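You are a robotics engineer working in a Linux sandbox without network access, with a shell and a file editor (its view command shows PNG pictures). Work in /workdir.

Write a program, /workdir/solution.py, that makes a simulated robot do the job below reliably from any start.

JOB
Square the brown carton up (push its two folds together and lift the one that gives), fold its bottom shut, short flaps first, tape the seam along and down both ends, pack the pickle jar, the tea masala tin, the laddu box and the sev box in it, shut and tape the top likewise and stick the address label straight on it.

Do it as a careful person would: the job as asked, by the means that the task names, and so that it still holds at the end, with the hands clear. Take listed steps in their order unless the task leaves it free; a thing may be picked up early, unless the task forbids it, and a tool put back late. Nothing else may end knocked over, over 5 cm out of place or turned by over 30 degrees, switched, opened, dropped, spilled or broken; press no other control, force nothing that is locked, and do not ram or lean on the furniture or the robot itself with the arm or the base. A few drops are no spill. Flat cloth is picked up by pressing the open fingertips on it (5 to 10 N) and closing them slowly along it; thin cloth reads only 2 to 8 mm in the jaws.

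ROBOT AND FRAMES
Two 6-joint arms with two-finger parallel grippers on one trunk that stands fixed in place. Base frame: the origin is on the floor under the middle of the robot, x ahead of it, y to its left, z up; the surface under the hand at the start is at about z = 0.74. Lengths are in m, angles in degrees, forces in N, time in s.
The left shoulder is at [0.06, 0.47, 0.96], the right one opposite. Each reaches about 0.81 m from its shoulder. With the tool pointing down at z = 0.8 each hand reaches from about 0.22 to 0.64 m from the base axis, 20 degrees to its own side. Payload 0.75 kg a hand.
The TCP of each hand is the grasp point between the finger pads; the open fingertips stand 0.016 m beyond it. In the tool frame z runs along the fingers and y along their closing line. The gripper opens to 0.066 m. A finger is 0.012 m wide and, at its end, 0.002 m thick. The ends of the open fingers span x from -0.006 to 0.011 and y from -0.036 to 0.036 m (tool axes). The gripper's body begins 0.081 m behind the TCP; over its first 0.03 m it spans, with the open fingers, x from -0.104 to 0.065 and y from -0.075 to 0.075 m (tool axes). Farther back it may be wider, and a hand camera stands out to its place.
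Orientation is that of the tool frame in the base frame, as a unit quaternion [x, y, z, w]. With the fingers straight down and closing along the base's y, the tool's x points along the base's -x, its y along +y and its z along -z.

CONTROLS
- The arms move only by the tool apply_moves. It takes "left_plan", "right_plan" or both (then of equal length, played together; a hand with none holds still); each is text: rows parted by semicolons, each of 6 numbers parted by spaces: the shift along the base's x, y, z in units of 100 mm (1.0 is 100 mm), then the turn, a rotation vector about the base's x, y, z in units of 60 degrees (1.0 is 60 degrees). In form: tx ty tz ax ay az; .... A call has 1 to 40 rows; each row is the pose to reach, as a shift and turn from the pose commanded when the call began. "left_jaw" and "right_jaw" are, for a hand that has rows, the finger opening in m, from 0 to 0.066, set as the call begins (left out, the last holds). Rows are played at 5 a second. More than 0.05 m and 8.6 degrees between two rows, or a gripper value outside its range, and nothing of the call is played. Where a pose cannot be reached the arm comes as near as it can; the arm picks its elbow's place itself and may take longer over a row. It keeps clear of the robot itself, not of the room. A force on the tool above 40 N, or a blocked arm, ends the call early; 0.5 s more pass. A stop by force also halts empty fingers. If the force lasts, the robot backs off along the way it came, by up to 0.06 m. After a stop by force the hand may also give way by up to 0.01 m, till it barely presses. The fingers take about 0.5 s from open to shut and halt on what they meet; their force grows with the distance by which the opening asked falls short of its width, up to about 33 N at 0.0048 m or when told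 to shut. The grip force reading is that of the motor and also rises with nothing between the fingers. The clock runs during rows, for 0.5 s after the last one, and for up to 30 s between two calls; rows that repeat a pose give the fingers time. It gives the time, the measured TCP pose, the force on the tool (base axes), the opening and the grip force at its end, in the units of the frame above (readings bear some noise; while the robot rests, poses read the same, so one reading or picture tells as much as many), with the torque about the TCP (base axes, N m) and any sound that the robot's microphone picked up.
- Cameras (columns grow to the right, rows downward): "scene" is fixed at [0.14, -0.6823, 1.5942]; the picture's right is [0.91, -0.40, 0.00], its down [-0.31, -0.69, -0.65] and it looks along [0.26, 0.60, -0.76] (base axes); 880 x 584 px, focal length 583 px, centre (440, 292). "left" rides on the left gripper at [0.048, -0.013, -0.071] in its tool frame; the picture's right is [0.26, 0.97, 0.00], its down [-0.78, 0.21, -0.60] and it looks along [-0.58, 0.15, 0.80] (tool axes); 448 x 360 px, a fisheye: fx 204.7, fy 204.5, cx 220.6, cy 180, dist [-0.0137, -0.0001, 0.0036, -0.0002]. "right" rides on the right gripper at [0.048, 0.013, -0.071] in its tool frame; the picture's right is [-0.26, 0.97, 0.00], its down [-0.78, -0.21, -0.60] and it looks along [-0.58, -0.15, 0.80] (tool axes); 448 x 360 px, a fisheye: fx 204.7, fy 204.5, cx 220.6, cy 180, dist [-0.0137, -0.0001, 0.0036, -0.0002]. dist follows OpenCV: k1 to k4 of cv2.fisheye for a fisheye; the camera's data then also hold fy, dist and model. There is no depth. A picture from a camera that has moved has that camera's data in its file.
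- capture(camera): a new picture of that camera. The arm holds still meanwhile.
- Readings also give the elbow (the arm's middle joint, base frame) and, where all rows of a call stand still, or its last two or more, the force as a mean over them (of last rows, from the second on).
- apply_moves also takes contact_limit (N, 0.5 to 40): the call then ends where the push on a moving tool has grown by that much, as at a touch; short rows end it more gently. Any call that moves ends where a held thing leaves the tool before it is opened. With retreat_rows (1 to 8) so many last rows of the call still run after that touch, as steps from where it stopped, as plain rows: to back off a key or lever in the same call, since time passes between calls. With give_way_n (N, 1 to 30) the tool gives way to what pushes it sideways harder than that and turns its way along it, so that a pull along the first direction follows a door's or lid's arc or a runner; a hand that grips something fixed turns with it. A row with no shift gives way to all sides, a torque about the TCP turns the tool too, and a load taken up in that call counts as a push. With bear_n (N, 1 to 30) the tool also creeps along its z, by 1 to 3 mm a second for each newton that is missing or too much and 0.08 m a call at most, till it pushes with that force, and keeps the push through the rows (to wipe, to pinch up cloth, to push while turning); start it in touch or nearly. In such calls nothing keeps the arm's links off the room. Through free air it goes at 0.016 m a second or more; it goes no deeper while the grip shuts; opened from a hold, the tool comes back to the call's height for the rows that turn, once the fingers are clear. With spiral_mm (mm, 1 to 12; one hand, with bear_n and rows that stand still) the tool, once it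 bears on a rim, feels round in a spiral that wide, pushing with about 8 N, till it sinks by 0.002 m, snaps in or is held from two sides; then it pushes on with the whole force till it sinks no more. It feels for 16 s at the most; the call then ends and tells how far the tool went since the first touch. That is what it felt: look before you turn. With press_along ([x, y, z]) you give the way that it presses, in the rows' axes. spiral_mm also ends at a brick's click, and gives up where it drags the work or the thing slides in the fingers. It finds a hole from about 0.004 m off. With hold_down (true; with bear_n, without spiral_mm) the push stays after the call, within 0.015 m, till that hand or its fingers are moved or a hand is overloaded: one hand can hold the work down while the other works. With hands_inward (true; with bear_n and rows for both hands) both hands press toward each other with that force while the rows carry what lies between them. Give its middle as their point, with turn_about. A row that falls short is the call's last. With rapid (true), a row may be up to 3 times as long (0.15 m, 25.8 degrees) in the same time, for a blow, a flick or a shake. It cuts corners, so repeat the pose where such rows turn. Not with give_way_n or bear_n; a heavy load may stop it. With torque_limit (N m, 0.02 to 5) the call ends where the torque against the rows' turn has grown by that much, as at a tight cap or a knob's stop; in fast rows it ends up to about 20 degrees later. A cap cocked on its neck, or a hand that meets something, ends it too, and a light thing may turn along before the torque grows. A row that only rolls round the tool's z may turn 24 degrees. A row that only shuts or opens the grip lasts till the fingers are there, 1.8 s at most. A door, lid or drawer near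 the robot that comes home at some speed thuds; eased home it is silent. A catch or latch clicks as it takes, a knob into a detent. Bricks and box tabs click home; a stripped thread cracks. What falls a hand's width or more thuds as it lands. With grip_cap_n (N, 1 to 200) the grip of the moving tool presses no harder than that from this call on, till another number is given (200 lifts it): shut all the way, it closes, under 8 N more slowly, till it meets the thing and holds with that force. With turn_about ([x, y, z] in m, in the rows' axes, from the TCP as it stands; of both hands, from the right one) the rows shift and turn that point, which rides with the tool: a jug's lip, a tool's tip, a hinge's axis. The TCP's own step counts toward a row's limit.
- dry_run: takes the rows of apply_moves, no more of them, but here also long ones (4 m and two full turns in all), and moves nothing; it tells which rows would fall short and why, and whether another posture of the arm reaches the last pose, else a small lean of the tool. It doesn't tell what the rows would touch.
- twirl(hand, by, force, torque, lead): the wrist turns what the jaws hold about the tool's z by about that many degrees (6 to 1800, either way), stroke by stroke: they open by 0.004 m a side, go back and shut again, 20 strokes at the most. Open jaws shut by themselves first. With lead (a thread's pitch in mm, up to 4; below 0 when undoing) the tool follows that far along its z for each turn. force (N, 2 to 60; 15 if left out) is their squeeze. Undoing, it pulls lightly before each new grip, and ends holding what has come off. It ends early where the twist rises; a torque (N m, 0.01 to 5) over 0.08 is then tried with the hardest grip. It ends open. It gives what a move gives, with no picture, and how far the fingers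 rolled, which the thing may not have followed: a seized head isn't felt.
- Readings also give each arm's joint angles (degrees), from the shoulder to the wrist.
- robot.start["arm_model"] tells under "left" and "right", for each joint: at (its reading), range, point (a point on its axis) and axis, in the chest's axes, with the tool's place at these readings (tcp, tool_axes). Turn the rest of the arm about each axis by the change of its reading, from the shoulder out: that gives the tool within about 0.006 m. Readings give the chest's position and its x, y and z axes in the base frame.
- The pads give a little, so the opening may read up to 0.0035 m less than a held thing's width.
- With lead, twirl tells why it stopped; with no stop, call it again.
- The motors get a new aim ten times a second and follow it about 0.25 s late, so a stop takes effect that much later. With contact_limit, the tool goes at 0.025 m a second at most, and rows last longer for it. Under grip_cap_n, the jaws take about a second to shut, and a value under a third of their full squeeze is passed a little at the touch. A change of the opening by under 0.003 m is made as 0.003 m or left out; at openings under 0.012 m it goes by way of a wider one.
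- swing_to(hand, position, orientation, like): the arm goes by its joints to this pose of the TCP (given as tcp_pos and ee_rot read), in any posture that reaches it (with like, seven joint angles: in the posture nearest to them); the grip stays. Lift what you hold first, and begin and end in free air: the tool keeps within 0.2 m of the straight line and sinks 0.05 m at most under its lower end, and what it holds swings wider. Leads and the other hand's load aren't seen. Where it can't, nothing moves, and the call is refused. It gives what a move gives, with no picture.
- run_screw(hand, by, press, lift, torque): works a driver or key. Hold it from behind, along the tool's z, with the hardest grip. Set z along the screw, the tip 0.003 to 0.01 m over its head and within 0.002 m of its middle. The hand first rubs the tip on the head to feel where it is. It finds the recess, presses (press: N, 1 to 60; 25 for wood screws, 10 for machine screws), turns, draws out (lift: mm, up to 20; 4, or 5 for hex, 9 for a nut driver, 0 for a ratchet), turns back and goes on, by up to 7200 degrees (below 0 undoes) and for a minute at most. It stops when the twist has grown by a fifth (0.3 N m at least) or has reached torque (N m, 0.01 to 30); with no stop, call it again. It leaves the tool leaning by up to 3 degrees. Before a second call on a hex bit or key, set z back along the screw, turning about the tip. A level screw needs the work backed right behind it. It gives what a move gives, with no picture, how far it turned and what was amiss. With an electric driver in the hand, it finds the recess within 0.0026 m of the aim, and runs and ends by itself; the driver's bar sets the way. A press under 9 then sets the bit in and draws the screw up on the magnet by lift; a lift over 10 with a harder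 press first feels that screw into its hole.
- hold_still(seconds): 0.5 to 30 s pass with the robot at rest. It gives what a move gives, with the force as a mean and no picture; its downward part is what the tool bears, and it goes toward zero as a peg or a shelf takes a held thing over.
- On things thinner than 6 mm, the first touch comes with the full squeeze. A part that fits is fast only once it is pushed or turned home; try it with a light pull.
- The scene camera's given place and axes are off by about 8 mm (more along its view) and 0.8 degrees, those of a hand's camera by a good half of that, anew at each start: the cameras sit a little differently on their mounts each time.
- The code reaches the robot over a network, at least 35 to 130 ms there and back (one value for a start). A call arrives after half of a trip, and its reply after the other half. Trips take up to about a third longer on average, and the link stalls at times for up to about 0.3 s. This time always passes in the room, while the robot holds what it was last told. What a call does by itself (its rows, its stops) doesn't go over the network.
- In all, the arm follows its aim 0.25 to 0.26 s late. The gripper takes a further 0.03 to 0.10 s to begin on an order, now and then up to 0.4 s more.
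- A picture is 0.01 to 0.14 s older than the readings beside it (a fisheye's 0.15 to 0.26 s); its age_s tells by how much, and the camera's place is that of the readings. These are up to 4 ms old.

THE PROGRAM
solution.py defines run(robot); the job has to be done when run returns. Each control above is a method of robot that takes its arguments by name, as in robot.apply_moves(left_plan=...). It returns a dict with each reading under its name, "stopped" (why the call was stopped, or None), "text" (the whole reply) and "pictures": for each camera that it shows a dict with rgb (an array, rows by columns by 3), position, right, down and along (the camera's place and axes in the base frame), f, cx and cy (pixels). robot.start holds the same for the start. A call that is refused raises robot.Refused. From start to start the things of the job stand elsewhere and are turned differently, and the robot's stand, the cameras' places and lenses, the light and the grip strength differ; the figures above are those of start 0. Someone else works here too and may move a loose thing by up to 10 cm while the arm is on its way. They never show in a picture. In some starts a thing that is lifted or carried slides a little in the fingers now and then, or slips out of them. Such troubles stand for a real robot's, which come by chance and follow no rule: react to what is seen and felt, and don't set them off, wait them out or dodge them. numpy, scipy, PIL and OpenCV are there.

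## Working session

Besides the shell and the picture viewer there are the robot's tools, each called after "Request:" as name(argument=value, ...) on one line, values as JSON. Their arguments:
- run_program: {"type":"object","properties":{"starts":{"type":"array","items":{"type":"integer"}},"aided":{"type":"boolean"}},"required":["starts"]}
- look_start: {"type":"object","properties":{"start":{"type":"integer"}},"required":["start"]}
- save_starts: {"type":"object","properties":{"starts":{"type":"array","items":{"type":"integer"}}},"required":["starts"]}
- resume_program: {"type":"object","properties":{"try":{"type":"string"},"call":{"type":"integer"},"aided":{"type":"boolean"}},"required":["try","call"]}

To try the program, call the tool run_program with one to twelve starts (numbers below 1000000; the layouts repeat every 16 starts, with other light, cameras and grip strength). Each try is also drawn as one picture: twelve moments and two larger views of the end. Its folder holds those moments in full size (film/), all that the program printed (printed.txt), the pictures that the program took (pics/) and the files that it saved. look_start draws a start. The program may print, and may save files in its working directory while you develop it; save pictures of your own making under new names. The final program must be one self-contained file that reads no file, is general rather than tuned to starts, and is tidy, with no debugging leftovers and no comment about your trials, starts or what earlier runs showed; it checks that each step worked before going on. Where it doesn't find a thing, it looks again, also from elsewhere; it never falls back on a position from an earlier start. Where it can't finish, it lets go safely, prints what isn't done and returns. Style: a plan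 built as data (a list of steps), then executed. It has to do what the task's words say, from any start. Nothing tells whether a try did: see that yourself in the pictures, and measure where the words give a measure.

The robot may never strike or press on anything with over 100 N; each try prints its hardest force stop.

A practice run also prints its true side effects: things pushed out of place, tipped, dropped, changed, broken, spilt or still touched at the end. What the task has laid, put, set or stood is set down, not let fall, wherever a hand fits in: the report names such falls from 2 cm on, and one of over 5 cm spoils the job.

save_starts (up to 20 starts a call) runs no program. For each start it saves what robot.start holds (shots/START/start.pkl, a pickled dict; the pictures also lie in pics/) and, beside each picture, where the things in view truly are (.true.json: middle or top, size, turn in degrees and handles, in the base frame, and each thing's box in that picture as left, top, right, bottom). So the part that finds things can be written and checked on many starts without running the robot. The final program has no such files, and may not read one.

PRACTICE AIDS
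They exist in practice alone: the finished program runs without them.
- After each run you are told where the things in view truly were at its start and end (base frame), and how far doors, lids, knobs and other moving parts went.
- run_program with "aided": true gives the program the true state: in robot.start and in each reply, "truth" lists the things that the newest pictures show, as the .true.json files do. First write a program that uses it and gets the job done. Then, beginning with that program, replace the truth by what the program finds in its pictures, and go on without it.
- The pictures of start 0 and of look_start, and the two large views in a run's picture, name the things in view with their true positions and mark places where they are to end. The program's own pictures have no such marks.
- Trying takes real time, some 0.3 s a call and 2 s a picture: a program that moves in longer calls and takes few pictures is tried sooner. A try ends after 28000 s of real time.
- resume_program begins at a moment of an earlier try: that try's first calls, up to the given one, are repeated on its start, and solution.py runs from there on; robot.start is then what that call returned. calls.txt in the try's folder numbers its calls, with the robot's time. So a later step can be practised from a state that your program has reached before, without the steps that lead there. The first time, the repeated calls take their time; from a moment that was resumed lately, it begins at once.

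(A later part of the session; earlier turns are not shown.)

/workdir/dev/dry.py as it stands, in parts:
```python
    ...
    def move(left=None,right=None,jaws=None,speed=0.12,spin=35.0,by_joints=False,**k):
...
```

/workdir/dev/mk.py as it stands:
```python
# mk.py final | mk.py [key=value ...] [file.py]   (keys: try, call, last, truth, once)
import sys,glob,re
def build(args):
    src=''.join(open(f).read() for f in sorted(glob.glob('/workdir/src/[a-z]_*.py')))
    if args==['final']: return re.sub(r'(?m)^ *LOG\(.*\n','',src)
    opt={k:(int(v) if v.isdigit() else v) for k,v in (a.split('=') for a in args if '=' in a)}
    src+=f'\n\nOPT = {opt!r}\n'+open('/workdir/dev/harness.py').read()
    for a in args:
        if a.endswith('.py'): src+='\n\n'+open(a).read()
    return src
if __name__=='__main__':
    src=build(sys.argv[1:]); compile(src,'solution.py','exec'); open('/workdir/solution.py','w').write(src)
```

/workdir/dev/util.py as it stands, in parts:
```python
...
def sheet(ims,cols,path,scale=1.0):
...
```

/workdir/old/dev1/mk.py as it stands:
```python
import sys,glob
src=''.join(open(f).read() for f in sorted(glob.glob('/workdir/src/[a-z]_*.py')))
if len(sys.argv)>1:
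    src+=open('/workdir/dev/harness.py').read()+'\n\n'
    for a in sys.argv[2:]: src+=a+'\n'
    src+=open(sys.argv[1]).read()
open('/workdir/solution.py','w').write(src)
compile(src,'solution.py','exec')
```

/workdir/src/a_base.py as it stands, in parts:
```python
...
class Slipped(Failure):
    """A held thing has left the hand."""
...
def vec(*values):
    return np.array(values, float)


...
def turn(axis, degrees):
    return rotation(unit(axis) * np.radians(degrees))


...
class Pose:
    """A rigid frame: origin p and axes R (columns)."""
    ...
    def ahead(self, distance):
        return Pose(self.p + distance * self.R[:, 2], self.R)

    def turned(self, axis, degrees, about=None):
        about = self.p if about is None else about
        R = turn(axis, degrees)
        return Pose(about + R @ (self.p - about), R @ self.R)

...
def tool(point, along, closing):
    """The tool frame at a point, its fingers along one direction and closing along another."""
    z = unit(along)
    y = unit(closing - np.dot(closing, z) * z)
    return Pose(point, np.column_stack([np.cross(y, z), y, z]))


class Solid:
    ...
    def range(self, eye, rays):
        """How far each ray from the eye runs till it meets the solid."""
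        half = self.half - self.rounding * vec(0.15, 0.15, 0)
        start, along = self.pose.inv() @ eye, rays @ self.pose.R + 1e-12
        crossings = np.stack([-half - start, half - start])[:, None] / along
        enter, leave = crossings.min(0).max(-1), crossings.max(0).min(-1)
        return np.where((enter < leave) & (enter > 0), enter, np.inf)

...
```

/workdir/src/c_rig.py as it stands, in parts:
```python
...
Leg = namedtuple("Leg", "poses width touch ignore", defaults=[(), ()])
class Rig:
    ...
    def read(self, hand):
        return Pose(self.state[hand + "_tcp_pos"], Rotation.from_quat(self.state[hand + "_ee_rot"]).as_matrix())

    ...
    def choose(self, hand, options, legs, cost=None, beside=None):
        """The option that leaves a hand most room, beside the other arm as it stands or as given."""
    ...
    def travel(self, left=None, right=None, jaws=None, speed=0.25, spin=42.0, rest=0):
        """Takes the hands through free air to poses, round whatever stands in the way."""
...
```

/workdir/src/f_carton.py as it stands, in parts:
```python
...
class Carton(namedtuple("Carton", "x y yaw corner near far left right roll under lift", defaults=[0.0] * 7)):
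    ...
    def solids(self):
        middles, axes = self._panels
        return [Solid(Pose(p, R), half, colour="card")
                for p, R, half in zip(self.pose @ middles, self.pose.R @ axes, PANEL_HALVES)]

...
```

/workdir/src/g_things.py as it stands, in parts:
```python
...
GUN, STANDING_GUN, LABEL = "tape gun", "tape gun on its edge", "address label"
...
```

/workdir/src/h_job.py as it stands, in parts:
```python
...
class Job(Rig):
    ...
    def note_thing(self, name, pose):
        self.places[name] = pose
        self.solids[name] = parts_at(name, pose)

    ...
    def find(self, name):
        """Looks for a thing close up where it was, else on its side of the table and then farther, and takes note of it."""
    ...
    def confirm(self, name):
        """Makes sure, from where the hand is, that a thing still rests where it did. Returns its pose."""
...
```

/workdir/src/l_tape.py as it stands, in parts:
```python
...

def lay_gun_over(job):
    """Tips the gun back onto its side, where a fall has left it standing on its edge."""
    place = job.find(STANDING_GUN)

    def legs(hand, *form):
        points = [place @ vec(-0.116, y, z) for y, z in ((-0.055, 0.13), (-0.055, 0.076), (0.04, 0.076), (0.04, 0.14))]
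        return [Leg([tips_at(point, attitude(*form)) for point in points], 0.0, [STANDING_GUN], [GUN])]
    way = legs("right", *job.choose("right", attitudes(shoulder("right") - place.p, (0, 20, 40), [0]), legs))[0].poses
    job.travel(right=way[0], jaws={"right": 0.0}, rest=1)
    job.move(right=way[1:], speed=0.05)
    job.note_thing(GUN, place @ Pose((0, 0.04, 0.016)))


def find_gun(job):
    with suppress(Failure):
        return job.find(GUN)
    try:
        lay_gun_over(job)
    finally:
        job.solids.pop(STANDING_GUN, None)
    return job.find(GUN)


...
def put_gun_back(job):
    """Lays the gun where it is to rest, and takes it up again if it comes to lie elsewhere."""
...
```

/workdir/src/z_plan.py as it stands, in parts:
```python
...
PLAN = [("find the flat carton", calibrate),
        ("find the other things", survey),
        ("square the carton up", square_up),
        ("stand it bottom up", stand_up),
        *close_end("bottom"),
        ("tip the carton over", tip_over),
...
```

```bash
cd /workdir; cp runs/099_start5/state_82.pkl runs/099_start5/state_93.pkl; grep -n "OPT.get('at')\|OPT\['at'\]\|'at' in OPT" -A8 dev/harness.py | head -30; cat > /tmp/exp3.py <<'E'
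def after_drop(job):
    if job.attempt > 1:
        return
    if job.attempt == 0:
        job.gun_rest = job.places[GUN]
        raise Slipped("dropped on purpose")
    if job.gun_rest:
        put_gun_back(job)
PLAN[2:] = [("x", after_drop), ("test", after_drop)]
E
python3 dev/mk.py at=99_5_93 /tmp/exp3.py; sed -n 80,84p runs/099_start5/calls.txt; sed -n 97,99p runs/099_start5/log.txt | cut -c1-100
```

```text
8:if 'at' in OPT:
9:    for _item in str(OPT['at']).split(','):
10-        _run, _start, _call = _item.split('_')
11-        if os.getcwd().endswith('_start' + _start): OPT.update({'try': f'{int(_run):03d}_start{_start}', 'call': int(_call)})
12-
13-
14-class Spy:
15-    def __init__(self, robot):
16-        self._r, self.start, self.Refused = robot, robot.start, robot.Refused
17-        self.n = OPT.get('call', 0); self.last = robot.start
80 135.8 s apply_moves
81 137.6 s apply_moves
82 137.7 s capture
83 144.3 s apply_moves
84 144.4 s capture
   mv 92 ('r', [1, 0, 4, 1, 0, 0], [1, 1, -2])
   mv 93 ('r', [1, -1, 6, 1, -1, 0], [1, 0, -1])
!! [93] attempt 0 Slipped('dropped on purpose') [('drop_test', 2994)]
```

Request:
resume_program(try="099_start5", call=93, aided=true)

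```text
start 5: the program ran to its end; ended at 313 s after 73 calls; force stops 0; side effects: none; picture: runs/101_start5/film.png
truly, at the start (base frame, m): pickle jar middle [0.531, 0.226, 0.78], turned 168.0 degrees; brown carton inside top [0.364, 0.035, 0.813], turned -87.0 degrees; tea masala tin middle [0.441, 0.259, 0.779], turned 154.0 degrees; laddu box middle [0.567, 0.322, 0.764], turned 163.0 degrees; sev box middle [0.477, 0.356, 0.766], turned 163.0 degrees; address label middle [0.383, -0.459, 0.815], turned -84.0 degrees; brown carton back bottom flap middle [0.33, -0.107, 0.751], turned to 0.0 degrees (shut 90.0, open 0.0); brown carton front bottom flap middle [0.323, 0.033, 0.742], turned to 0.0 degrees (shut 90.0, open 0.0); brown carton left bottom flap middle [0.325, 0.068, 0.748], turned to 0.0 degrees (shut 90.0, open 0.0); brown carton right bottom flap middle [0.336, -0.142, 0.744], turned to -0.0 degrees (shut 90.0, open 0.0); brown carton back wall middle [0.414, -0.102, 0.751], turned to 178.0 degrees (shut 90.0, open 0.0); brown carton left wall middle [0.404, 0.072, 0.748], turned to 2.0 degrees (shut 90.0, open 0.0); yellow tray middle [0.505, 0.294, 0.746], turned 160.0 degrees; brown carton right wall middle [0.416, -0.138, 0.744], turned to 2.0 degrees (shut 90.0, open 0.0); brown carton left top flap middle [0.484, 0.077, 0.748], turned to 0.0 degrees (shut 90.0, open 0.0); brown carton back top flap middle [0.498, -0.098, 0.751], turned to 0.0 degrees (shut 90.0, open 0.0)
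truly, at the end (base frame, m): brown carton middle [0.406, 0.037, 0.742], turned -87.0 degrees; pickle jar middle [0.531, 0.226, 0.78], turned 168.0 degrees; brown carton inside top [0.364, 0.035, 0.813], turned -87.0 degrees; tea masala tin middle [0.441, 0.259, 0.779], turned 154.0 degrees; laddu box middle [0.567, 0.322, 0.764], turned 163.0 degrees; sev box middle [0.477, 0.356, 0.766], turned 163.0 degrees; address label middle [0.383, -0.459, 0.815], turned -84.0 degrees; brown carton back bottom flap middle [0.33, -0.107, 0.751], turned to 0.0 degrees (shut 90.0, open 0.0); brown carton left wall middle [0.404, 0.072, 0.748], turned to 2.0 degrees (shut 90.0, open 0.0); brown carton left bottom flap middle [0.325, 0.068, 0.748], turned to 0.0 degrees (shut 90.0, open 0.0); brown carton right bottom flap middle [0.336, -0.142, 0.744], turned to -0.0 degrees (shut 90.0, open 0.0); brown carton back wall middle [0.414, -0.102, 0.751], turned to 178.0 degrees (shut 90.0, open 0.0); brown carton front bottom flap middle [0.323, 0.033, 0.742], turned to 0.0 degrees (shut 90.0, open 0.0); brown carton right wall middle [0.416, -0.138, 0.744], turned to 2.0 degrees (shut 90.0, open 0.0); brown carton left top flap middle [0.484, 0.077, 0.748], turned to 0.0 degrees (shut 90.0, open 0.0); brown carton front top flap middle [0.49, 0.042, 0.742], turned to 0.0 degrees (shut 90.0, open 0.0)
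truly, parts that move: brown carton back bottom flap turns from 90 (shut) to 0 (open) degrees: 0 at the start, 0 to 0 on the way, 0 at the end; brown carton front bottom flap turns from 90 (shut) to 0 (open) degrees: 0 at the start, 0 to 0 on the way, 0 at the end; brown carton left bottom flap turns from 90 (shut) to 0 (open) degrees: 0 at the start, 0 to 0 on the way, 0 at the end; brown carton right bottom flap turns from 90 (shut) to 0 (open) degrees: -0 at the start, -0 to -0 on the way, -0 at the end; brown carton back wall turns from 90 (shut) to 0 (open) degrees: 178 at the start, 178 to 178 on the way, 178 at the end; brown carton left wall turns from 90 (shut) to 0 (open) degrees: 2 at the start, 2 to 2 on the way, 2 at the end; brown carton right wall turns from 90 (shut) to 0 (open) degrees: 2 at the start, 2 to 2 on the way, 2 at the end; brown carton left top flap turns from 90 (shut) to 0 (open) degrees: 0 at the start, 0 to 0 on the way, 0 at the end
Hitch at 163 s: dropped on purpose.
Hitch at 291 s: the tape gun can't be found.
```

```bash
cd /workdir; grep -n "^==\|!!\|drag \|find \[.*gun\|draw \|path \|lay_gun_over\|stopped" runs/101_start5/log.txt | cut -c1-170 | tail -n 30
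```

```text
1:== 3 test [93] sim 163 real 0
2:!! [93] attempt 0 Slipped('dropped on purpose') [('after_drop', 3020)]
14:  find [103] tape gun [ 619. -478.] -18.3 q0.16 0.3s err [ -3. -44.] -14.3
19:  find [107] tape gun [ 329. -129.] 45.0 q0.00 1.0s err [-293.  304.] 49.0
22:  find [109] tape gun [ 615. -412.] -4.3 q0.30 0.3s err [-8. 22.] -0.3
27:  find [113] tape gun [ 120. -322.] 176.5 q0.38 5.0s err [-502.  112.] 0.5
28:  find [114] tape gun [ 639. -408.] -4.4 q0.42 4.3s err [17. 26.] -0.4
31:  find [116] tape gun [ 611. -492.] -21.0 q0.17 0.4s err [-11. -58.] -17.0
36:  find [120] tape gun [ 153. -180.] 145.6 q0.09 5.1s err [-470.  254.] -30.4
37:  find [121] tape gun [361. -70.] 94.4 q0.48 4.1s err [-261.  364.] -81.6
40:  find [123] tape gun [ 621. -409.] -5.3 q0.87 0.3s err [-1. 25.] -1.3
45:  find [127] tape gun on its edge [ 636. -389.] -4.9 q0.59 1.1s
48:  find [129] tape gun on its edge [ 644. -385.] -3.8 q0.72 0.3s
49:  choose lay_gun_over right 0.0198 ((-171.6804945569963), 0, 0, 180) 
54:  find [133] tape gun [ 640. -392.] -5.4 q0.12 0.3s err [  9. -80.] -24.4
59:  find [137] tape gun [ 329. -174.] 45.0 q0.00 1.0s err [-303.  138.] 26.0
62:  find [139] tape gun [ 655. -387.] -4.5 q0.07 0.3s err [ 24. -75.] -23.5
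67:  find [143] tape gun [  85. -372.] -170.1 q0.19 4.7s err [-546.  -59.] -9.1
68:  find [144] tape gun [577. -62.] 68.9 q0.50 4.0s err [-55. 250.] 49.9
71:  find [146] tape gun [ 700. -323.] 9.5 q0.16 0.3s err [ 68. -10.] -9.5
76:  find [150] tape gun [ 627. -284.] 23.1 q0.22 5.0s err [-4. 28.] 4.1
77:  find [151] tape gun [ 636. -279.] 20.2 q0.48 3.9s err [ 5. 34.] 1.2
80:  find [153] tape gun [ 655. -387.] -2.9 q0.15 0.3s err [ 23. -74.] -21.9
85:  find [157] tape gun [ 634. -291.] 19.8 q0.21 4.9s err [ 2. 21.] 0.8
86:  find [158] tape gun [ 427. -245.] -136.2 q0.32 4.0s err [-205.   67.] 24.8
87:!! [158] attempt 1 Failure("the tape gun can't be found") [('after_drop', 3022), ('put_gun_back', 2317), ('find_gun', 2192), ('find', 1306)]
97:== END [166] sim 313 real 231
```

```bash
cd /workdir; sed -n 49,52p runs/101_start5/log.txt | cut -c1-120; cd dev; cat > /tmp/t.py <<'E'
from off import *
import glob
f=sorted(glob.glob('/workdir/runs/101_start5/pics/*_right.png')); print([x[-13:-10] for x in f])
sheet([f[i] for i in (13,14,15,17,20,21,24,25)],4,'/tmp/a.png')
E
PYTHONPATH=/workdir/dev:$PYTHONPATH python3 /tmp/t.py
```

```text
  choose lay_gun_over right 0.0198 ((-171.6804945569963), 0, 0, 180) 
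   mv 130 ('r', [2, -2, -5, 0, 0, 0], [-4, -1, -1])
   mv 131 ('r', [0, 1, 5, -1, 0, 1], [1, 0, -2])
  choose vantage right 0.0198 (0, 0, -150, 0) 
['126', '128', '130', '132', '135', '137', '139', '142', '144', '147', '150', '152', '155', '157', '161', '164', '166', '168', '170', '173', '176', '178', '180', '183', '185', '187', '197']
```

View /tmp/a.png

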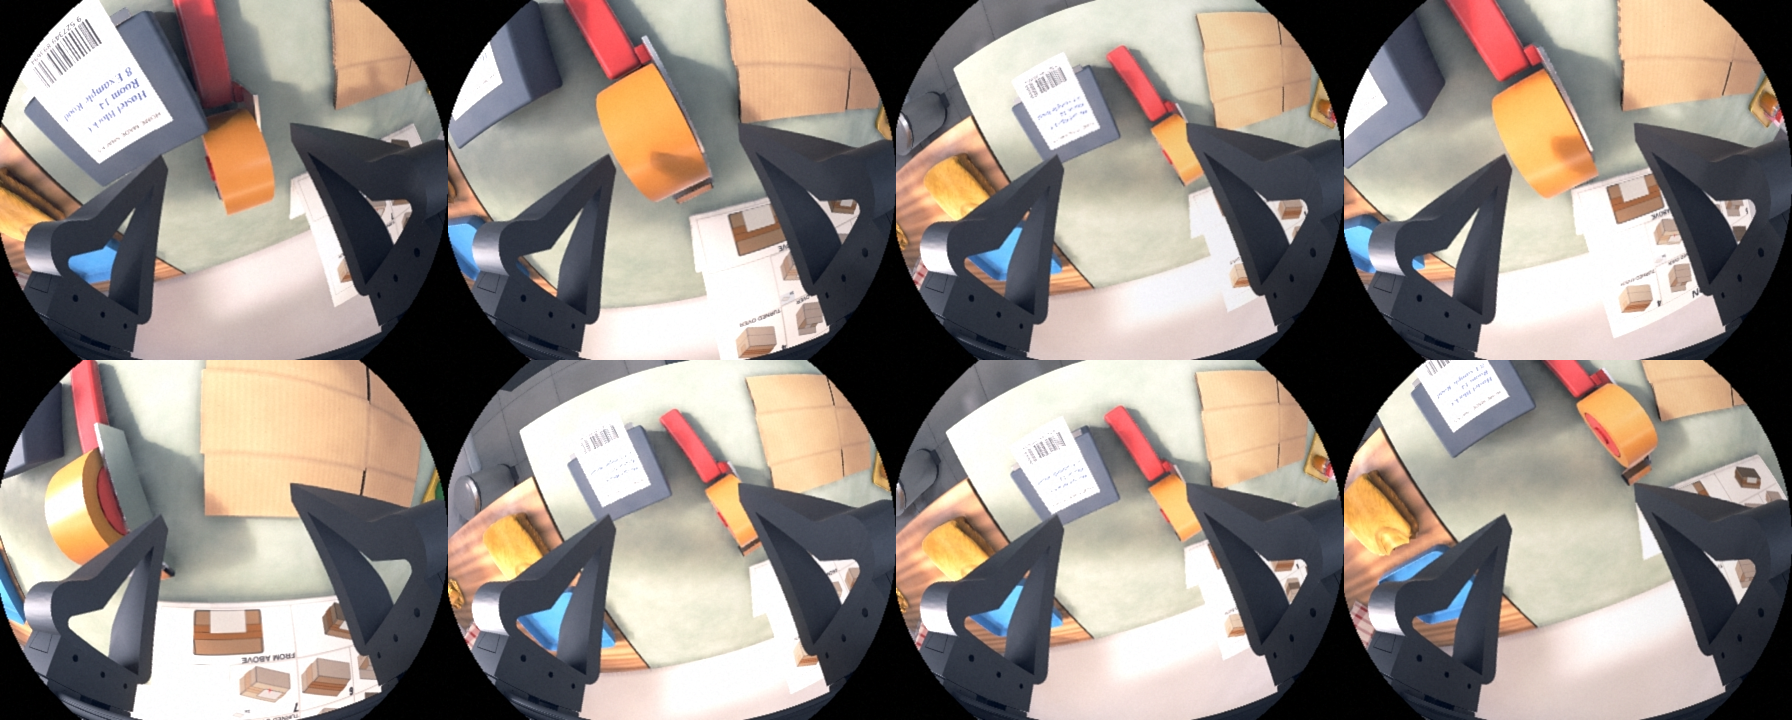

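```bash
cd /workdir; cat > /tmp/e.py <<'E'
s=open('/workdir/src/l_tape.py').read()
a=s.index('def lay_gun_over(job):'); b=s.index('def find_gun(job):')
s=s[:a]+'''def lay_gun_over(job):
    """Takes the gun by its roll and rolls it back onto its side, where a fall has left it standing on its edge."""
    def legs(hand, lean, flip):
        grip = tool(vec(-0.116, 0, 0.046), turn(Y, lean) @ -Z, Y * flip).ahead(-0.042)
        poses = [job.places[STANDING_GUN] @ grip.turned(X, -angle, vec(0, 0.029, -0.013)) for angle in range(0, 53, 13)]
        return [Leg([poses[0].ahead(-0.05), *poses, poses[-1].ahead(-0.06)], 0.066, ignore=(GUN, STANDING_GUN))]
    job.find(STANDING_GUN)
    form = job.choose("right", product(range(-45, 46, 15), (1, -1)), legs, lambda lean, flip: 1e-4 * abs(lean))
    job.travel(right=legs("right", *form)[0].poses[0], jaws={"right": 0.066}, rest=2)
    with suppress(Failure):
        job.confirm(STANDING_GUN)
    way = legs("right", *form)[0].poses
    job.move(right=way[:2], speed=0.04, rest=1)
    job.move(jaws={"right": 0.0}, rest=4, free=False)
    job.move(right=way[2:-1], speed=0.05, spin=20, rest=1, free=False)
    job.move(jaws={"right": 0.066}, rest=3)
    job.note_thing(GUN, job.places[STANDING_GUN] @ Pose((0, 0.04, 0.016)))
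    job.move(right=way[-1], speed=0.06)


'''+s[b:]
open('/workdir/src/l_tape.py','w').write(s)
E
python3 /tmp/e.py; cat > /tmp/exp3.py <<'E'
def after_drop(job):
    if job.attempt > 1:
        return
    if job.attempt == 0:
        job.gun_rest = job.places[GUN]
        raise Slipped("dropped on purpose")
    lay_gun_over(job)
    job.solids.pop(STANDING_GUN)
    job.find(GUN)
PLAN[2:] = [("x", after_drop), ("test", after_drop)]
E
python3 dev/mk.py at=99_5_93 /tmp/exp3.py
```

```text
(no output)
```

Request:
resume_program(try="099_start5", call=93, aided=true)

```text
start 5: the program ran to its end; ended at 208 s after 23 calls; force stops 0; side effects: none; picture: runs/102_start5/film.png
truly, at the start (base frame, m): pickle jar middle [0.531, 0.226, 0.78], turned 168.0 degrees; brown carton inside top [0.364, 0.035, 0.813], turned -87.0 degrees; tea masala tin middle [0.441, 0.259, 0.779], turned 154.0 degrees; laddu box middle [0.567, 0.322, 0.764], turned 163.0 degrees; sev box middle [0.477, 0.356, 0.766], turned 163.0 degrees; address label middle [0.383, -0.459, 0.815], turned -84.0 degrees; brown carton back bottom flap middle [0.33, -0.107, 0.751], turned to 0.0 degrees (shut 90.0, open 0.0); brown carton front bottom flap middle [0.323, 0.033, 0.742], turned to 0.0 degrees (shut 90.0, open 0.0); brown carton left bottom flap middle [0.325, 0.068, 0.748], turned to 0.0 degrees (shut 90.0, open 0.0); brown carton right bottom flap middle [0.336, -0.142, 0.744], turned to -0.0 degrees (shut 90.0, open 0.0); brown carton back wall middle [0.414, -0.102, 0.751], turned to 178.0 degrees (shut 90.0, open 0.0); brown carton left wall middle [0.404, 0.072, 0.748], turned to 2.0 degrees (shut 90.0, open 0.0); yellow tray middle [0.505, 0.294, 0.746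], turned 160.0 degrees; brown carton right wall middle [0.416, -0.138, 0.744], turned to 2.0 degrees (shut 90.0, open 0.0); brown carton left top flap middle [0.484, 0.077, 0.748], turned to 0.0 degrees (shut 90.0, open 0.0); brown carton back top flap middle [0.498, -0.098, 0.751], turned to 0.0 degrees (shut 90.0, open 0.0)
truly, at the end (base frame, m): brown carton middle [0.406, 0.037, 0.742], turned -87.0 degrees; pickle jar middle [0.531, 0.226, 0.78], turned 168.0 degrees; brown carton inside top [0.364, 0.035, 0.813], turned -87.0 degrees; tea masala tin middle [0.441, 0.259, 0.779], turned 154.0 degrees; laddu box middle [0.567, 0.322, 0.764], turned 163.0 degrees; sev box middle [0.477, 0.356, 0.766], turned 163.0 degrees; address label middle [0.383, -0.459, 0.815], turned -84.0 degrees; red tape gun middle [0.485, -0.309, 0.769], turned 6.0 degrees; brown carton left wall middle [0.404, 0.072, 0.748], turned to 2.0 degrees (shut 90.0, open 0.0); brown carton left bottom flap middle [0.325, 0.068, 0.748], turned to 0.0 degrees (shut 90.0, open 0.0); brown carton front bottom flap middle [0.323, 0.033, 0.742], turned to 0.0 degrees (shut 90.0, open 0.0); label feeder middle [0.409, -0.456, 0.777], turned -84.0 degrees; brown carton left top flap middle [0.484, 0.077, 0.748], turned to 0.0 degrees (shut 90.0, open 0.0); brown carton front top flap middle [0.49, 0.042, 0.742], turned to 0.0 degrees (shut 90.0, open 0.0); brown carton right top flap middle [0.496, -0.133, 0.744], turned to -0.0 degrees (shut 90.0, open 0.0); brown carton right wall middle [0.416, -0.138, 0.744], turned to 2.0 degrees (shut 90.0, open 0.0)
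truly, parts that move: brown carton back bottom flap turns from 90 (shut) to 0 (open) degrees: 0 at the start, 0 to 0 on the way, 0 at the end; brown carton front bottom flap turns from 90 (shut) to 0 (open) degrees: 0 at the start, 0 to 0 on the way, 0 at the end; brown carton left bottom flap turns from 90 (shut) to 0 (open) degrees: 0 at the start, 0 to 0 on the way, 0 at the end; brown carton right bottom flap turns from 90 (shut) to 0 (open) degrees: -0 at the start, -0 to -0 on the way, -0 at the end; brown carton back wall turns from 90 (shut) to 0 (open) degrees: 178 at the start, 178 to 178 on the way, 178 at the end; brown carton left wall turns from 90 (shut) to 0 (open) degrees: 2 at the start, 2 to 2 on the way, 2 at the end; brown carton right wall turns from 90 (shut) to 0 (open) degrees: 2 at the start, 2 to 2 on the way, 2 at the end; brown carton left top flap turns from 90 (shut) to 0 (open) degrees: 0 at the start, 0 to 0 on the way, 0 at the end
Hitch at 163 s: dropped on purpose.
```

```bash
cd /workdir; tail -n 24 runs/102_start5/log.txt | cut -c1-150
```

```text
  choose vantage left 0.0197 (0, 0, 150, 0) 
  choose vantage right 0.0197 (0, 0, -150, 0) 
   mv 99 ('l', [1, -1, -9, 0, 1, 0], [-2, 4, 0]) ('r', [-4, 0, -8, 0, 1, 0], [-2, -2, 1])
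  track [101] (410 -35 -86.6 th1.7 n0 f0 l0 r0 R90) q0.86 0.4s true (410 -33 -86.8 th2.0 n0 f0 l0 r-0 R90)
  choose vantage right 0.0198 (0, 0, -150, 0) 
   mv 102 ('r', [1, -2, 4, 0, 0, 0], [3, 1, -1])
  choose vantage right 0.0198 (0, 0, -150, 0) 
   mv 104 ('r', [2, 0, -5, 0, 0, 0], [-5, -1, -1])
  find [105] tape gun on its edge [ 635. -390.] -5.0 q0.56 1.0s
  choose vantage right 0.0197 (0, 0, -150, 0) 
   mv 106 ('r', [-5, 1, 2, 0, 0, 0], [4, 0, 0])
  find [107] tape gun on its edge [ 646. -383.] -3.5 q0.76 0.3s
  choose lay_gun_over right 0.0174 (-15, 1) 
   mv 108 ('r', [3, -2, -1, -1, 0, 0], [-3, -1, -1])
  find [109] tape gun on its edge [ 635. -389.] -3.8 q0.72 0.1s
   mv 110 ('r', [0, -1, 0, 0, 0, 0], [-4, -1, 1])
   mv 111 ('r', [2, 0, 0, 0, 0, 0], [-2, 1, 2])
   mv 112 ('r', [-2, 1, -3, 0, 0, 1], [-5, -3, 0])
   mv 113 ('r', [-2, 2, -4, 0, 0, 0], [0, 0, -1])
   mv 114 ('r', [0, 1, -3, 0, 0, 1], [-4, -5, 1])
  choose vantage right 0.0198 (0, 0, -150, 0) 
   mv 115 ('r', [0, 0, 4, 0, 1, -1], [4, 1, 0])
  find [116] tape gun [ 636. -344.] 7.5 q0.76 0.3s err [ 5. -0.] 1.5
== END [116] sim 208 real 70
```

```bash
cd /workdir; python3 dev/mk.py final; awk 'length>130{print FILENAME": "FNR": "length}' solution.py; python3 -m pyflakes solution.py 2>/dev/null | head; grep -c LOG solution.py; cat dev/ends.py | head -20; python3 dev/ends.py 97 300,301,302,303,304,305,307,308,310,311
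```

```text
0
# ends.py RUN [cam] : the last pictures of each start of a run
import sys,glob,re
from PIL import Image,ImageDraw
run=sys.argv[1]; dirs=sorted(glob.glob(f'/workdir/runs/{int(run):03d}_start*'),key=lambda d:int(d.split('start')[1]))
if len(sys.argv)>2: dirs=[d for d in dirs if d.split('start')[1] in sys.argv[2].split(',')]
w,h=336,270
W=Image.new('RGB',(w*4,h*((len(dirs)+1)//2)))
for i,d in enumerate(dirs):
    for j,cam in enumerate(('left','right')):
        f=sorted(glob.glob(d+f'/pics/*_{cam}.png'),key=lambda f:int(f.split('/')[-1].split('_')[0]))[-1]
        im=Image.open(f).crop((56,0,56+w,h)); ImageDraw.Draw(im).text((2,2),d.split('start')[1]+cam[0],fill='red')
        W.paste(im,((i%2*2+j)*w,i//2*h))
W.save('/tmp/a.png')
```

View /tmp/a.png

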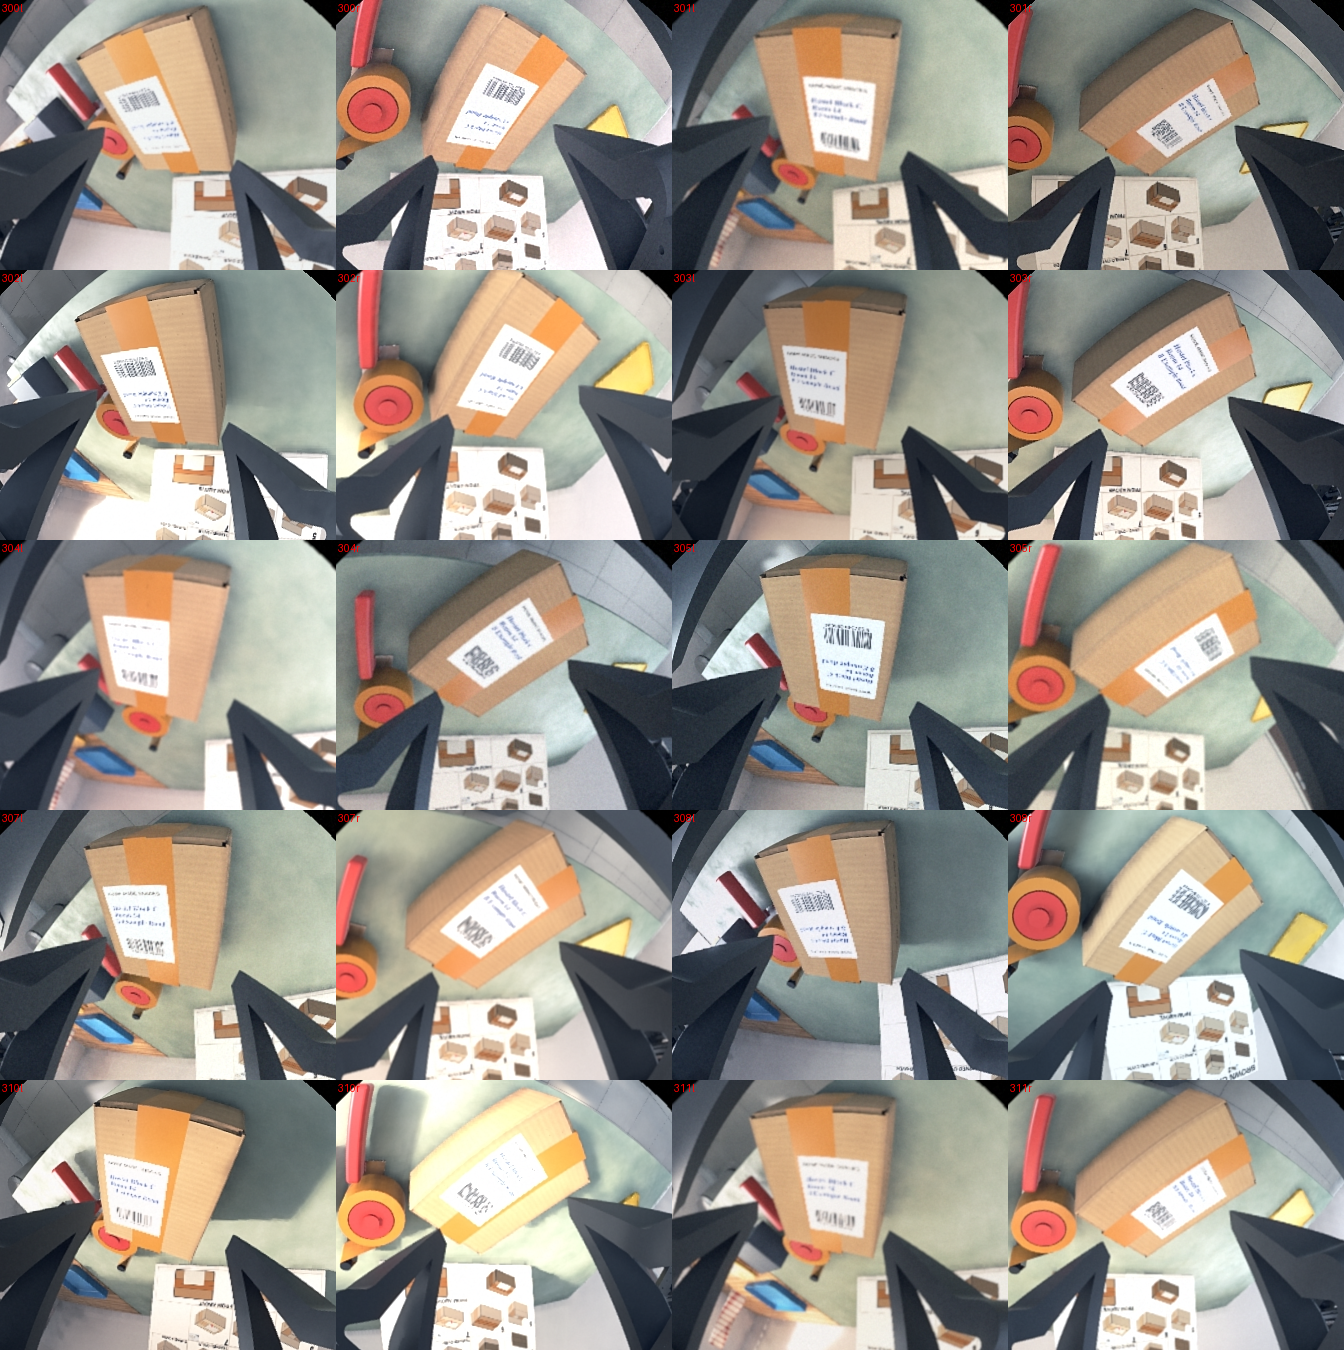

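```bash
cd /workdir; cp -r src old/src_103; cp solution.py old/solution_103.py; python3 -c "import ast;ast.parse(open('solution.py').read())"
```

```text
(no output)
```

Request:
run_program(starts=[312,313,314,315,316,317,318,319,320,321,322,323])

```text
start 312: the program ran to its end; ended at 1120 s after 474 calls; force stops 0; side effects: none; picture: runs/103_start312/film.png
truly, at the start (base frame, m): brown carton middle [0.425, 0.09, 0.742], turned -90.0 degrees; pickle jar middle [0.429, 0.327, 0.78], turned 140.0 degrees; brown carton inside top [0.382, 0.09, 0.813], turned -90.0 degrees; tea masala tin middle [0.365, 0.398, 0.779], turned 126.0 degrees; laddu box middle [0.506, 0.395, 0.764], turned 135.0 degrees; sev box middle [0.442, 0.467, 0.766], turned 135.0 degrees; address label middle [0.393, -0.395, 0.815], turned -90.0 degrees; brown carton back bottom flap middle [0.341, -0.05, 0.751], turned to 0.0 degrees (shut 90.0, open 0.0); brown carton back wall middle [0.425, -0.05, 0.751], turned to 178.0 degrees (shut 90.0, open 0.0); brown carton front bottom flap middle [0.341, 0.09, 0.742], turned to 0.0 degrees (shut 90.0, open 0.0); brown carton left bottom flap middle [0.345, 0.125, 0.748], turned to 0.0 degrees (shut 90.0, open 0.0); brown carton left wall middle [0.425, 0.125, 0.748], turned to 2.0 degrees (shut 90.0, open 0.0); brown carton back top flap middle [0.508, -0.05, 0.751], turned to 0.0 degrees (shut 90.0, open 0.0); brown carton front top flap middle [0.508, 0.09, 0.742], turned to 0.0 degrees (shut 90.0, open 0.0); brown carton left top flap middle [0.504, 0.125, 0.748], turned to 0.0 degrees (shut 90.0, open 0.0); red tape gun middle [0.46, -0.255, 0.769], turned 0.0 degrees
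truly, at the end (base frame, m): brown carton middle [0.446, -0.003, 0.79], turned -34.0 degrees; address label middle [0.401, -0.077, 0.84], turned 55.0 degrees; label feeder middle [0.419, -0.395, 0.777], turned -90.0 degrees; yellow tray middle [0.438, 0.399, 0.746], turned 132.0 degrees; red tape gun middle [0.46, -0.245, 0.769], turned -9.0 degrees; brown carton back wall middle [0.365, -0.122, 0.79], turned to 90.3 degrees (shut 90.0, open 0.0); brown carton back top flap middle [0.386, -0.092, 0.838], turned to 90.1 degrees (shut 90.0, open 0.0); brown carton right top flap middle [0.464, -0.103, 0.834], turned to 89.9 degrees (shut 90.0, open 0.0); folded yellow t-shirt middle [0.483, -0.709, 0.77], turned -89.0 degrees; brown carton right wall middle [0.494, -0.123, 0.79], turned to 89.7 degrees (shut 90.0, open 0.0); folded yellow t-shirt middle [0.487, -0.705, 0.75], turned -91.0 degrees; brown carton front top flap middle [0.426, -0.032, 0.838], turned to 90.2 degrees (shut 90.0, open 0.0); brown carton left top flap middle [0.347, -0.022, 0.834], turned to 89.9 degrees (shut 90.0, open 0.0)
truly, parts that move: brown carton back bottom flap turns from 90 (shut) to 0 (open) degrees: 0 at the start, -0.6 to 90.3 on the way, 90 at the end; brown carton back wall turns from 90 (shut) to 0 (open) degrees: 178 at the start, 45 to 178 on the way, 90.3 at the end; brown carton front bottom flap turns from 90 (shut) to 0 (open) degrees: 0 at the start, -2.3 to 90.3 on the way, 90 at the end; brown carton left bottom flap turns from 90 (shut) to 0 (open) degrees: 0 at the start, -1.2 to 131.3 on the way, 89.7 at the end; brown carton left wall turns from 90 (shut) to 0 (open) degrees: 2 at the start, 2 to 135 on the way, 89.7 at the end; brown carton back top flap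 turns from 90 (shut) to 0 (open) degrees: 0 at the start, -75.6 to 90.3 on the way, 90.1 at the end; brown carton front top flap turns from 90 (shut) to 0 (open) degrees: 0 at the start, -76.2 to 90.3 on the way, 90.2 at the end; brown carton left top flap turns from 90 (shut) to 0 (open) degrees: 0 at the start, -85.3 to 101 on the way, 89.9 at the end
The carton is packed, taped and labelled.

start 313: the program ran to its end; ended at 1065 s after 457 calls; force stops 0; side effects: none; picture: runs/103_start313/film.png
truly, at the start (base frame, m): pickle jar middle [0.431, 0.287, 0.78], turned 123.0 degrees; brown carton inside top [0.338, 0.03, 0.813], turned -65.0 degrees; tea masala tin middle [0.391, 0.375, 0.779], turned 109.0 degrees; laddu box middle [0.525, 0.331, 0.764], turned 118.0 degrees; sev box middle [0.484, 0.418, 0.766], turned 118.0 degrees; address label middle [0.332, -0.454, 0.815], turned -100.0 degrees; brown carton back bottom flap middle [0.361, -0.114, 0.751], turned to 0.0 degrees (shut 90.0, open 0.0); brown carton right bottom flap middle [0.379, -0.144, 0.744], turned to -0.0 degrees (shut 90.0, open 0.0); brown carton back wall middle [0.436, -0.078, 0.751], turned to 178.0 degrees (shut 90.0, open 0.0); brown carton front bottom flap middle [0.3, 0.012, 0.742], turned to 0.0 degrees (shut 90.0, open 0.0); brown carton left bottom flap middle [0.289, 0.046, 0.748], turned to 0.0 degrees (shut 90.0, open 0.0); brown carton left wall middle [0.361, 0.08, 0.748], turned to 2.0 degrees (shut 90.0, open 0.0); brown carton back top flap middle [0.512, -0.042, 0.751], turned to 0.0 degrees (shut 90.0, open 0.0); brown carton front top flap middle [0.452, 0.084, 0.742], turned to 0.0 degrees (shut 90.0, open 0.0); brown carton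 left top flap middle [0.433, 0.114, 0.748], turned to 0.0 degrees (shut 90.0, open 0.0); red tape gun middle [0.418, -0.297, 0.769], turned 6.0 degrees
truly, at the end (base frame, m): brown carton middle [0.401, -0.07, 0.79], turned -36.0 degrees; address label middle [0.34, -0.144, 0.84], turned 53.0 degrees; label feeder middle [0.357, -0.458, 0.777], turned -100.0 degrees; red tape gun middle [0.424, -0.295, 0.769], turned -12.0 degrees; brown carton back top flap middle [0.339, -0.159, 0.838], turned to 90.0 degrees (shut 90.0, open 0.0); yellow tray middle [0.461, 0.354, 0.746], turned 115.0 degrees; brown carton right top flap middle [0.417, -0.171, 0.834], turned to 89.9 degrees (shut 90.0, open 0.0); brown carton back wall middle [0.318, -0.188, 0.79], turned to 90.5 degrees (shut 90.0, open 0.0); brown carton right wall middle [0.446, -0.192, 0.79], turned to 89.5 degrees (shut 90.0, open 0.0); brown carton front top flap middle [0.38, -0.099, 0.838], turned to 90.2 degrees (shut 90.0, open 0.0); brown carton left top flap middle [0.302, -0.087, 0.834], turned to 89.9 degrees (shut 90.0, open 0.0); folded yellow t-shirt middle [0.433, -0.759, 0.77], turned -89.0 degrees; brown carton left wall middle [0.273, -0.067, 0.79], turned to 89.5 degrees (shut 90.0, open 0.0); folded yellow t-shirt middle [0.437, -0.755, 0.75], turned -91.0 degrees
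truly, parts that move: brown carton back bottom flap turns from 90 (shut) to 0 (open) degrees: 0 at the start, -2.1 to 90.3 on the way, 90 at the end; brown carton right bottom flap turns from 90 (shut) to 0 (open) degrees: -0 at the start, -2 to 122.8 on the way, 89.7 at the end; brown carton back wall turns from 90 (shut) to 0 (open) degrees: 178 at the start, 46.4 to 178 on the way, 90.5 at the end; brown carton front bottom flap turns from 90 (shut) to 0 (open) degrees: 0 at the start, -1.4 to 90.3 on the way, 90 at the end; brown carton left bottom flap turns from 90 (shut) to 0 (open) degrees: 0 at the start, -1.1 to 131.8 on the way, 89.7 at the end; brown carton left wall turns from 90 (shut) to 0 (open) degrees: 2 at the start, 2 to 133.6 on the way, 89.5 at the end; brown carton back top flap turns from 90 (shut) to 0 (open) degrees: 0 at the start, -85.6 to 90.3 on the way, 90 at the end; brown carton front top flap turns from 90 (shut) to 0 (open) degrees: 0 at the start, -79.2 to 90.3 on the way, 90.2 at the end
Hitch at 616 s: the laddu box isn't where it was.
Hitch at 990 s: there is no free way for the right arm.
The carton is packed, taped and labelled.

start 314: the program ran to its end; ended at 1370 s after 607 calls; force stops 0; side effects: none; picture: runs/103_start314/film.png
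truly, at the start (base frame, m): brown carton middle [0.39, -0.073, 0.742], turned -72.0 degrees; pickle jar middle [0.533, 0.308, 0.78], turned -97.0 degrees; brown carton inside top [0.35, -0.086, 0.813], turned -72.0 degrees; tea masala tin middle [0.508, 0.215, 0.779], turned -111.0 degrees; laddu box middle [0.433, 0.335, 0.764], turned -102.0 degrees; sev box middle [0.408, 0.242, 0.766], turned -102.0 degrees; address label middle [0.412, -0.55, 0.815], turned -108.0 degrees; brown carton left bottom flap middle [0.304, -0.065, 0.748], turned to 0.0 degrees (shut 90.0, open 0.0); brown carton front bottom flap middle [0.311, -0.099, 0.742], turned to 0.0 degrees (shut 90.0, open 0.0); brown carton left wall middle [0.38, -0.04, 0.748], turned to 2.0 degrees (shut 90.0, open 0.0); brown carton back bottom flap middle [0.354, -0.232, 0.751], turned to 0.0 degrees (shut 90.0, open 0.0); brown carton back wall middle [0.434, -0.206, 0.751], turned to 178.0 degrees (shut 90.0, open 0.0); brown carton left top flap middle [0.455, -0.015, 0.748], turned to 0.0 degrees (shut 90.0, open 0.0); brown carton front top flap middle [0.47, -0.047, 0.742], turned to 0.0 degrees (shut 90.0, open 0.0); brown carton back top flap middle [0.514, -0.18, 0.751], turned to 0.0 degrees (shut 90.0, open 0.0); red tape gun middle [0.411, -0.389, 0.769], turned -6.0 degrees
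truly, at the end (base frame, m): brown carton middle [0.4, -0.071, 0.79], turned -35.0 degrees; address label middle [0.378, -0.528, 0.794], turned -108.0 degrees; red tape gun middle [0.416, -0.391, 0.769], turned -9.0 degrees; label feeder middle [0.437, -0.558, 0.777], turned -108.0 degrees; brown carton back top flap middle [0.339, -0.161, 0.838], turned to 89.8 degrees (shut 90.0, open 0.0); brown carton right top flap middle [0.417, -0.172, 0.834], turned to 90.0 degrees (shut 90.0, open 0.0); brown carton back wall middle [0.319, -0.19, 0.79], turned to 90.8 degrees (shut 90.0, open 0.0); yellow tray middle [0.467, 0.276, 0.746], turned -105.0 degrees; brown carton right wall middle [0.447, -0.192, 0.79], turned to 89.2 degrees (shut 90.0, open 0.0); brown carton front top flap middle [0.379, -0.1, 0.838], turned to 90.3 degrees (shut 90.0, open 0.0); brown carton left top flap middle [0.301, -0.089, 0.834], turned to 90.0 degrees (shut 90.0, open 0.0); brown carton left wall middle [0.272, -0.069, 0.79], turned to 89.2 degrees (shut 90.0, open 0.0)
truly, parts that move: brown carton left bottom flap turns from 90 (shut) to 0 (open) degrees: 0 at the start, -5.1 to 131.6 on the way, 89.7 at the end; brown carton front bottom flap turns from 90 (shut) to 0 (open) degrees: 0 at the start, -3 to 90.3 on the way, 90 at the end; brown carton left wall turns from 90 (shut) to 0 (open) degrees: 2 at the start, 2 to 133.7 on the way, 89.2 at the end; brown carton back bottom flap turns from 90 (shut) to 0 (open) degrees: 0 at the start, -2.9 to 90.3 on the way, 90 at the end; brown carton back wall turns from 90 (shut) to 0 (open) degrees: 178 at the start, 46.3 to 178 on the way, 90.8 at the end; brown carton left top flap turns from 90 (shut) to 0 (open) degrees: 0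 at the start, -79.8 to 101.4 on the way, 90 at the end; brown carton front top flap turns from 90 (shut) to 0 (open) degrees: 0 at the start, -78.7 to 90.3 on the way, 90.3 at the end; brown carton back top flap turns from 90 (shut) to 0 (open) degrees: 0 at the start, -79.3 to 90.3 on the way, 89.8 at the end
Hitch at 107 s: the fold did not give.
Hitch at 704 s: the laddu box isn't where it was.
Hitch at 1089 s: a move was stopped in row 8 (right hand): the held thing left the tool.
Hitch at 1142 s: the label isn't on the carton.
Hitch at 1196 s: the label isn't on the carton.
Hitch at 1250 s: the label isn't on the carton.
Hitch at 1304 s: the label isn't on the carton.
Hitch at 1359 s: the label isn't on the carton.
Stopped, as the label isn't on the carton. Not done: stick the label on; press the label down; take the hands away

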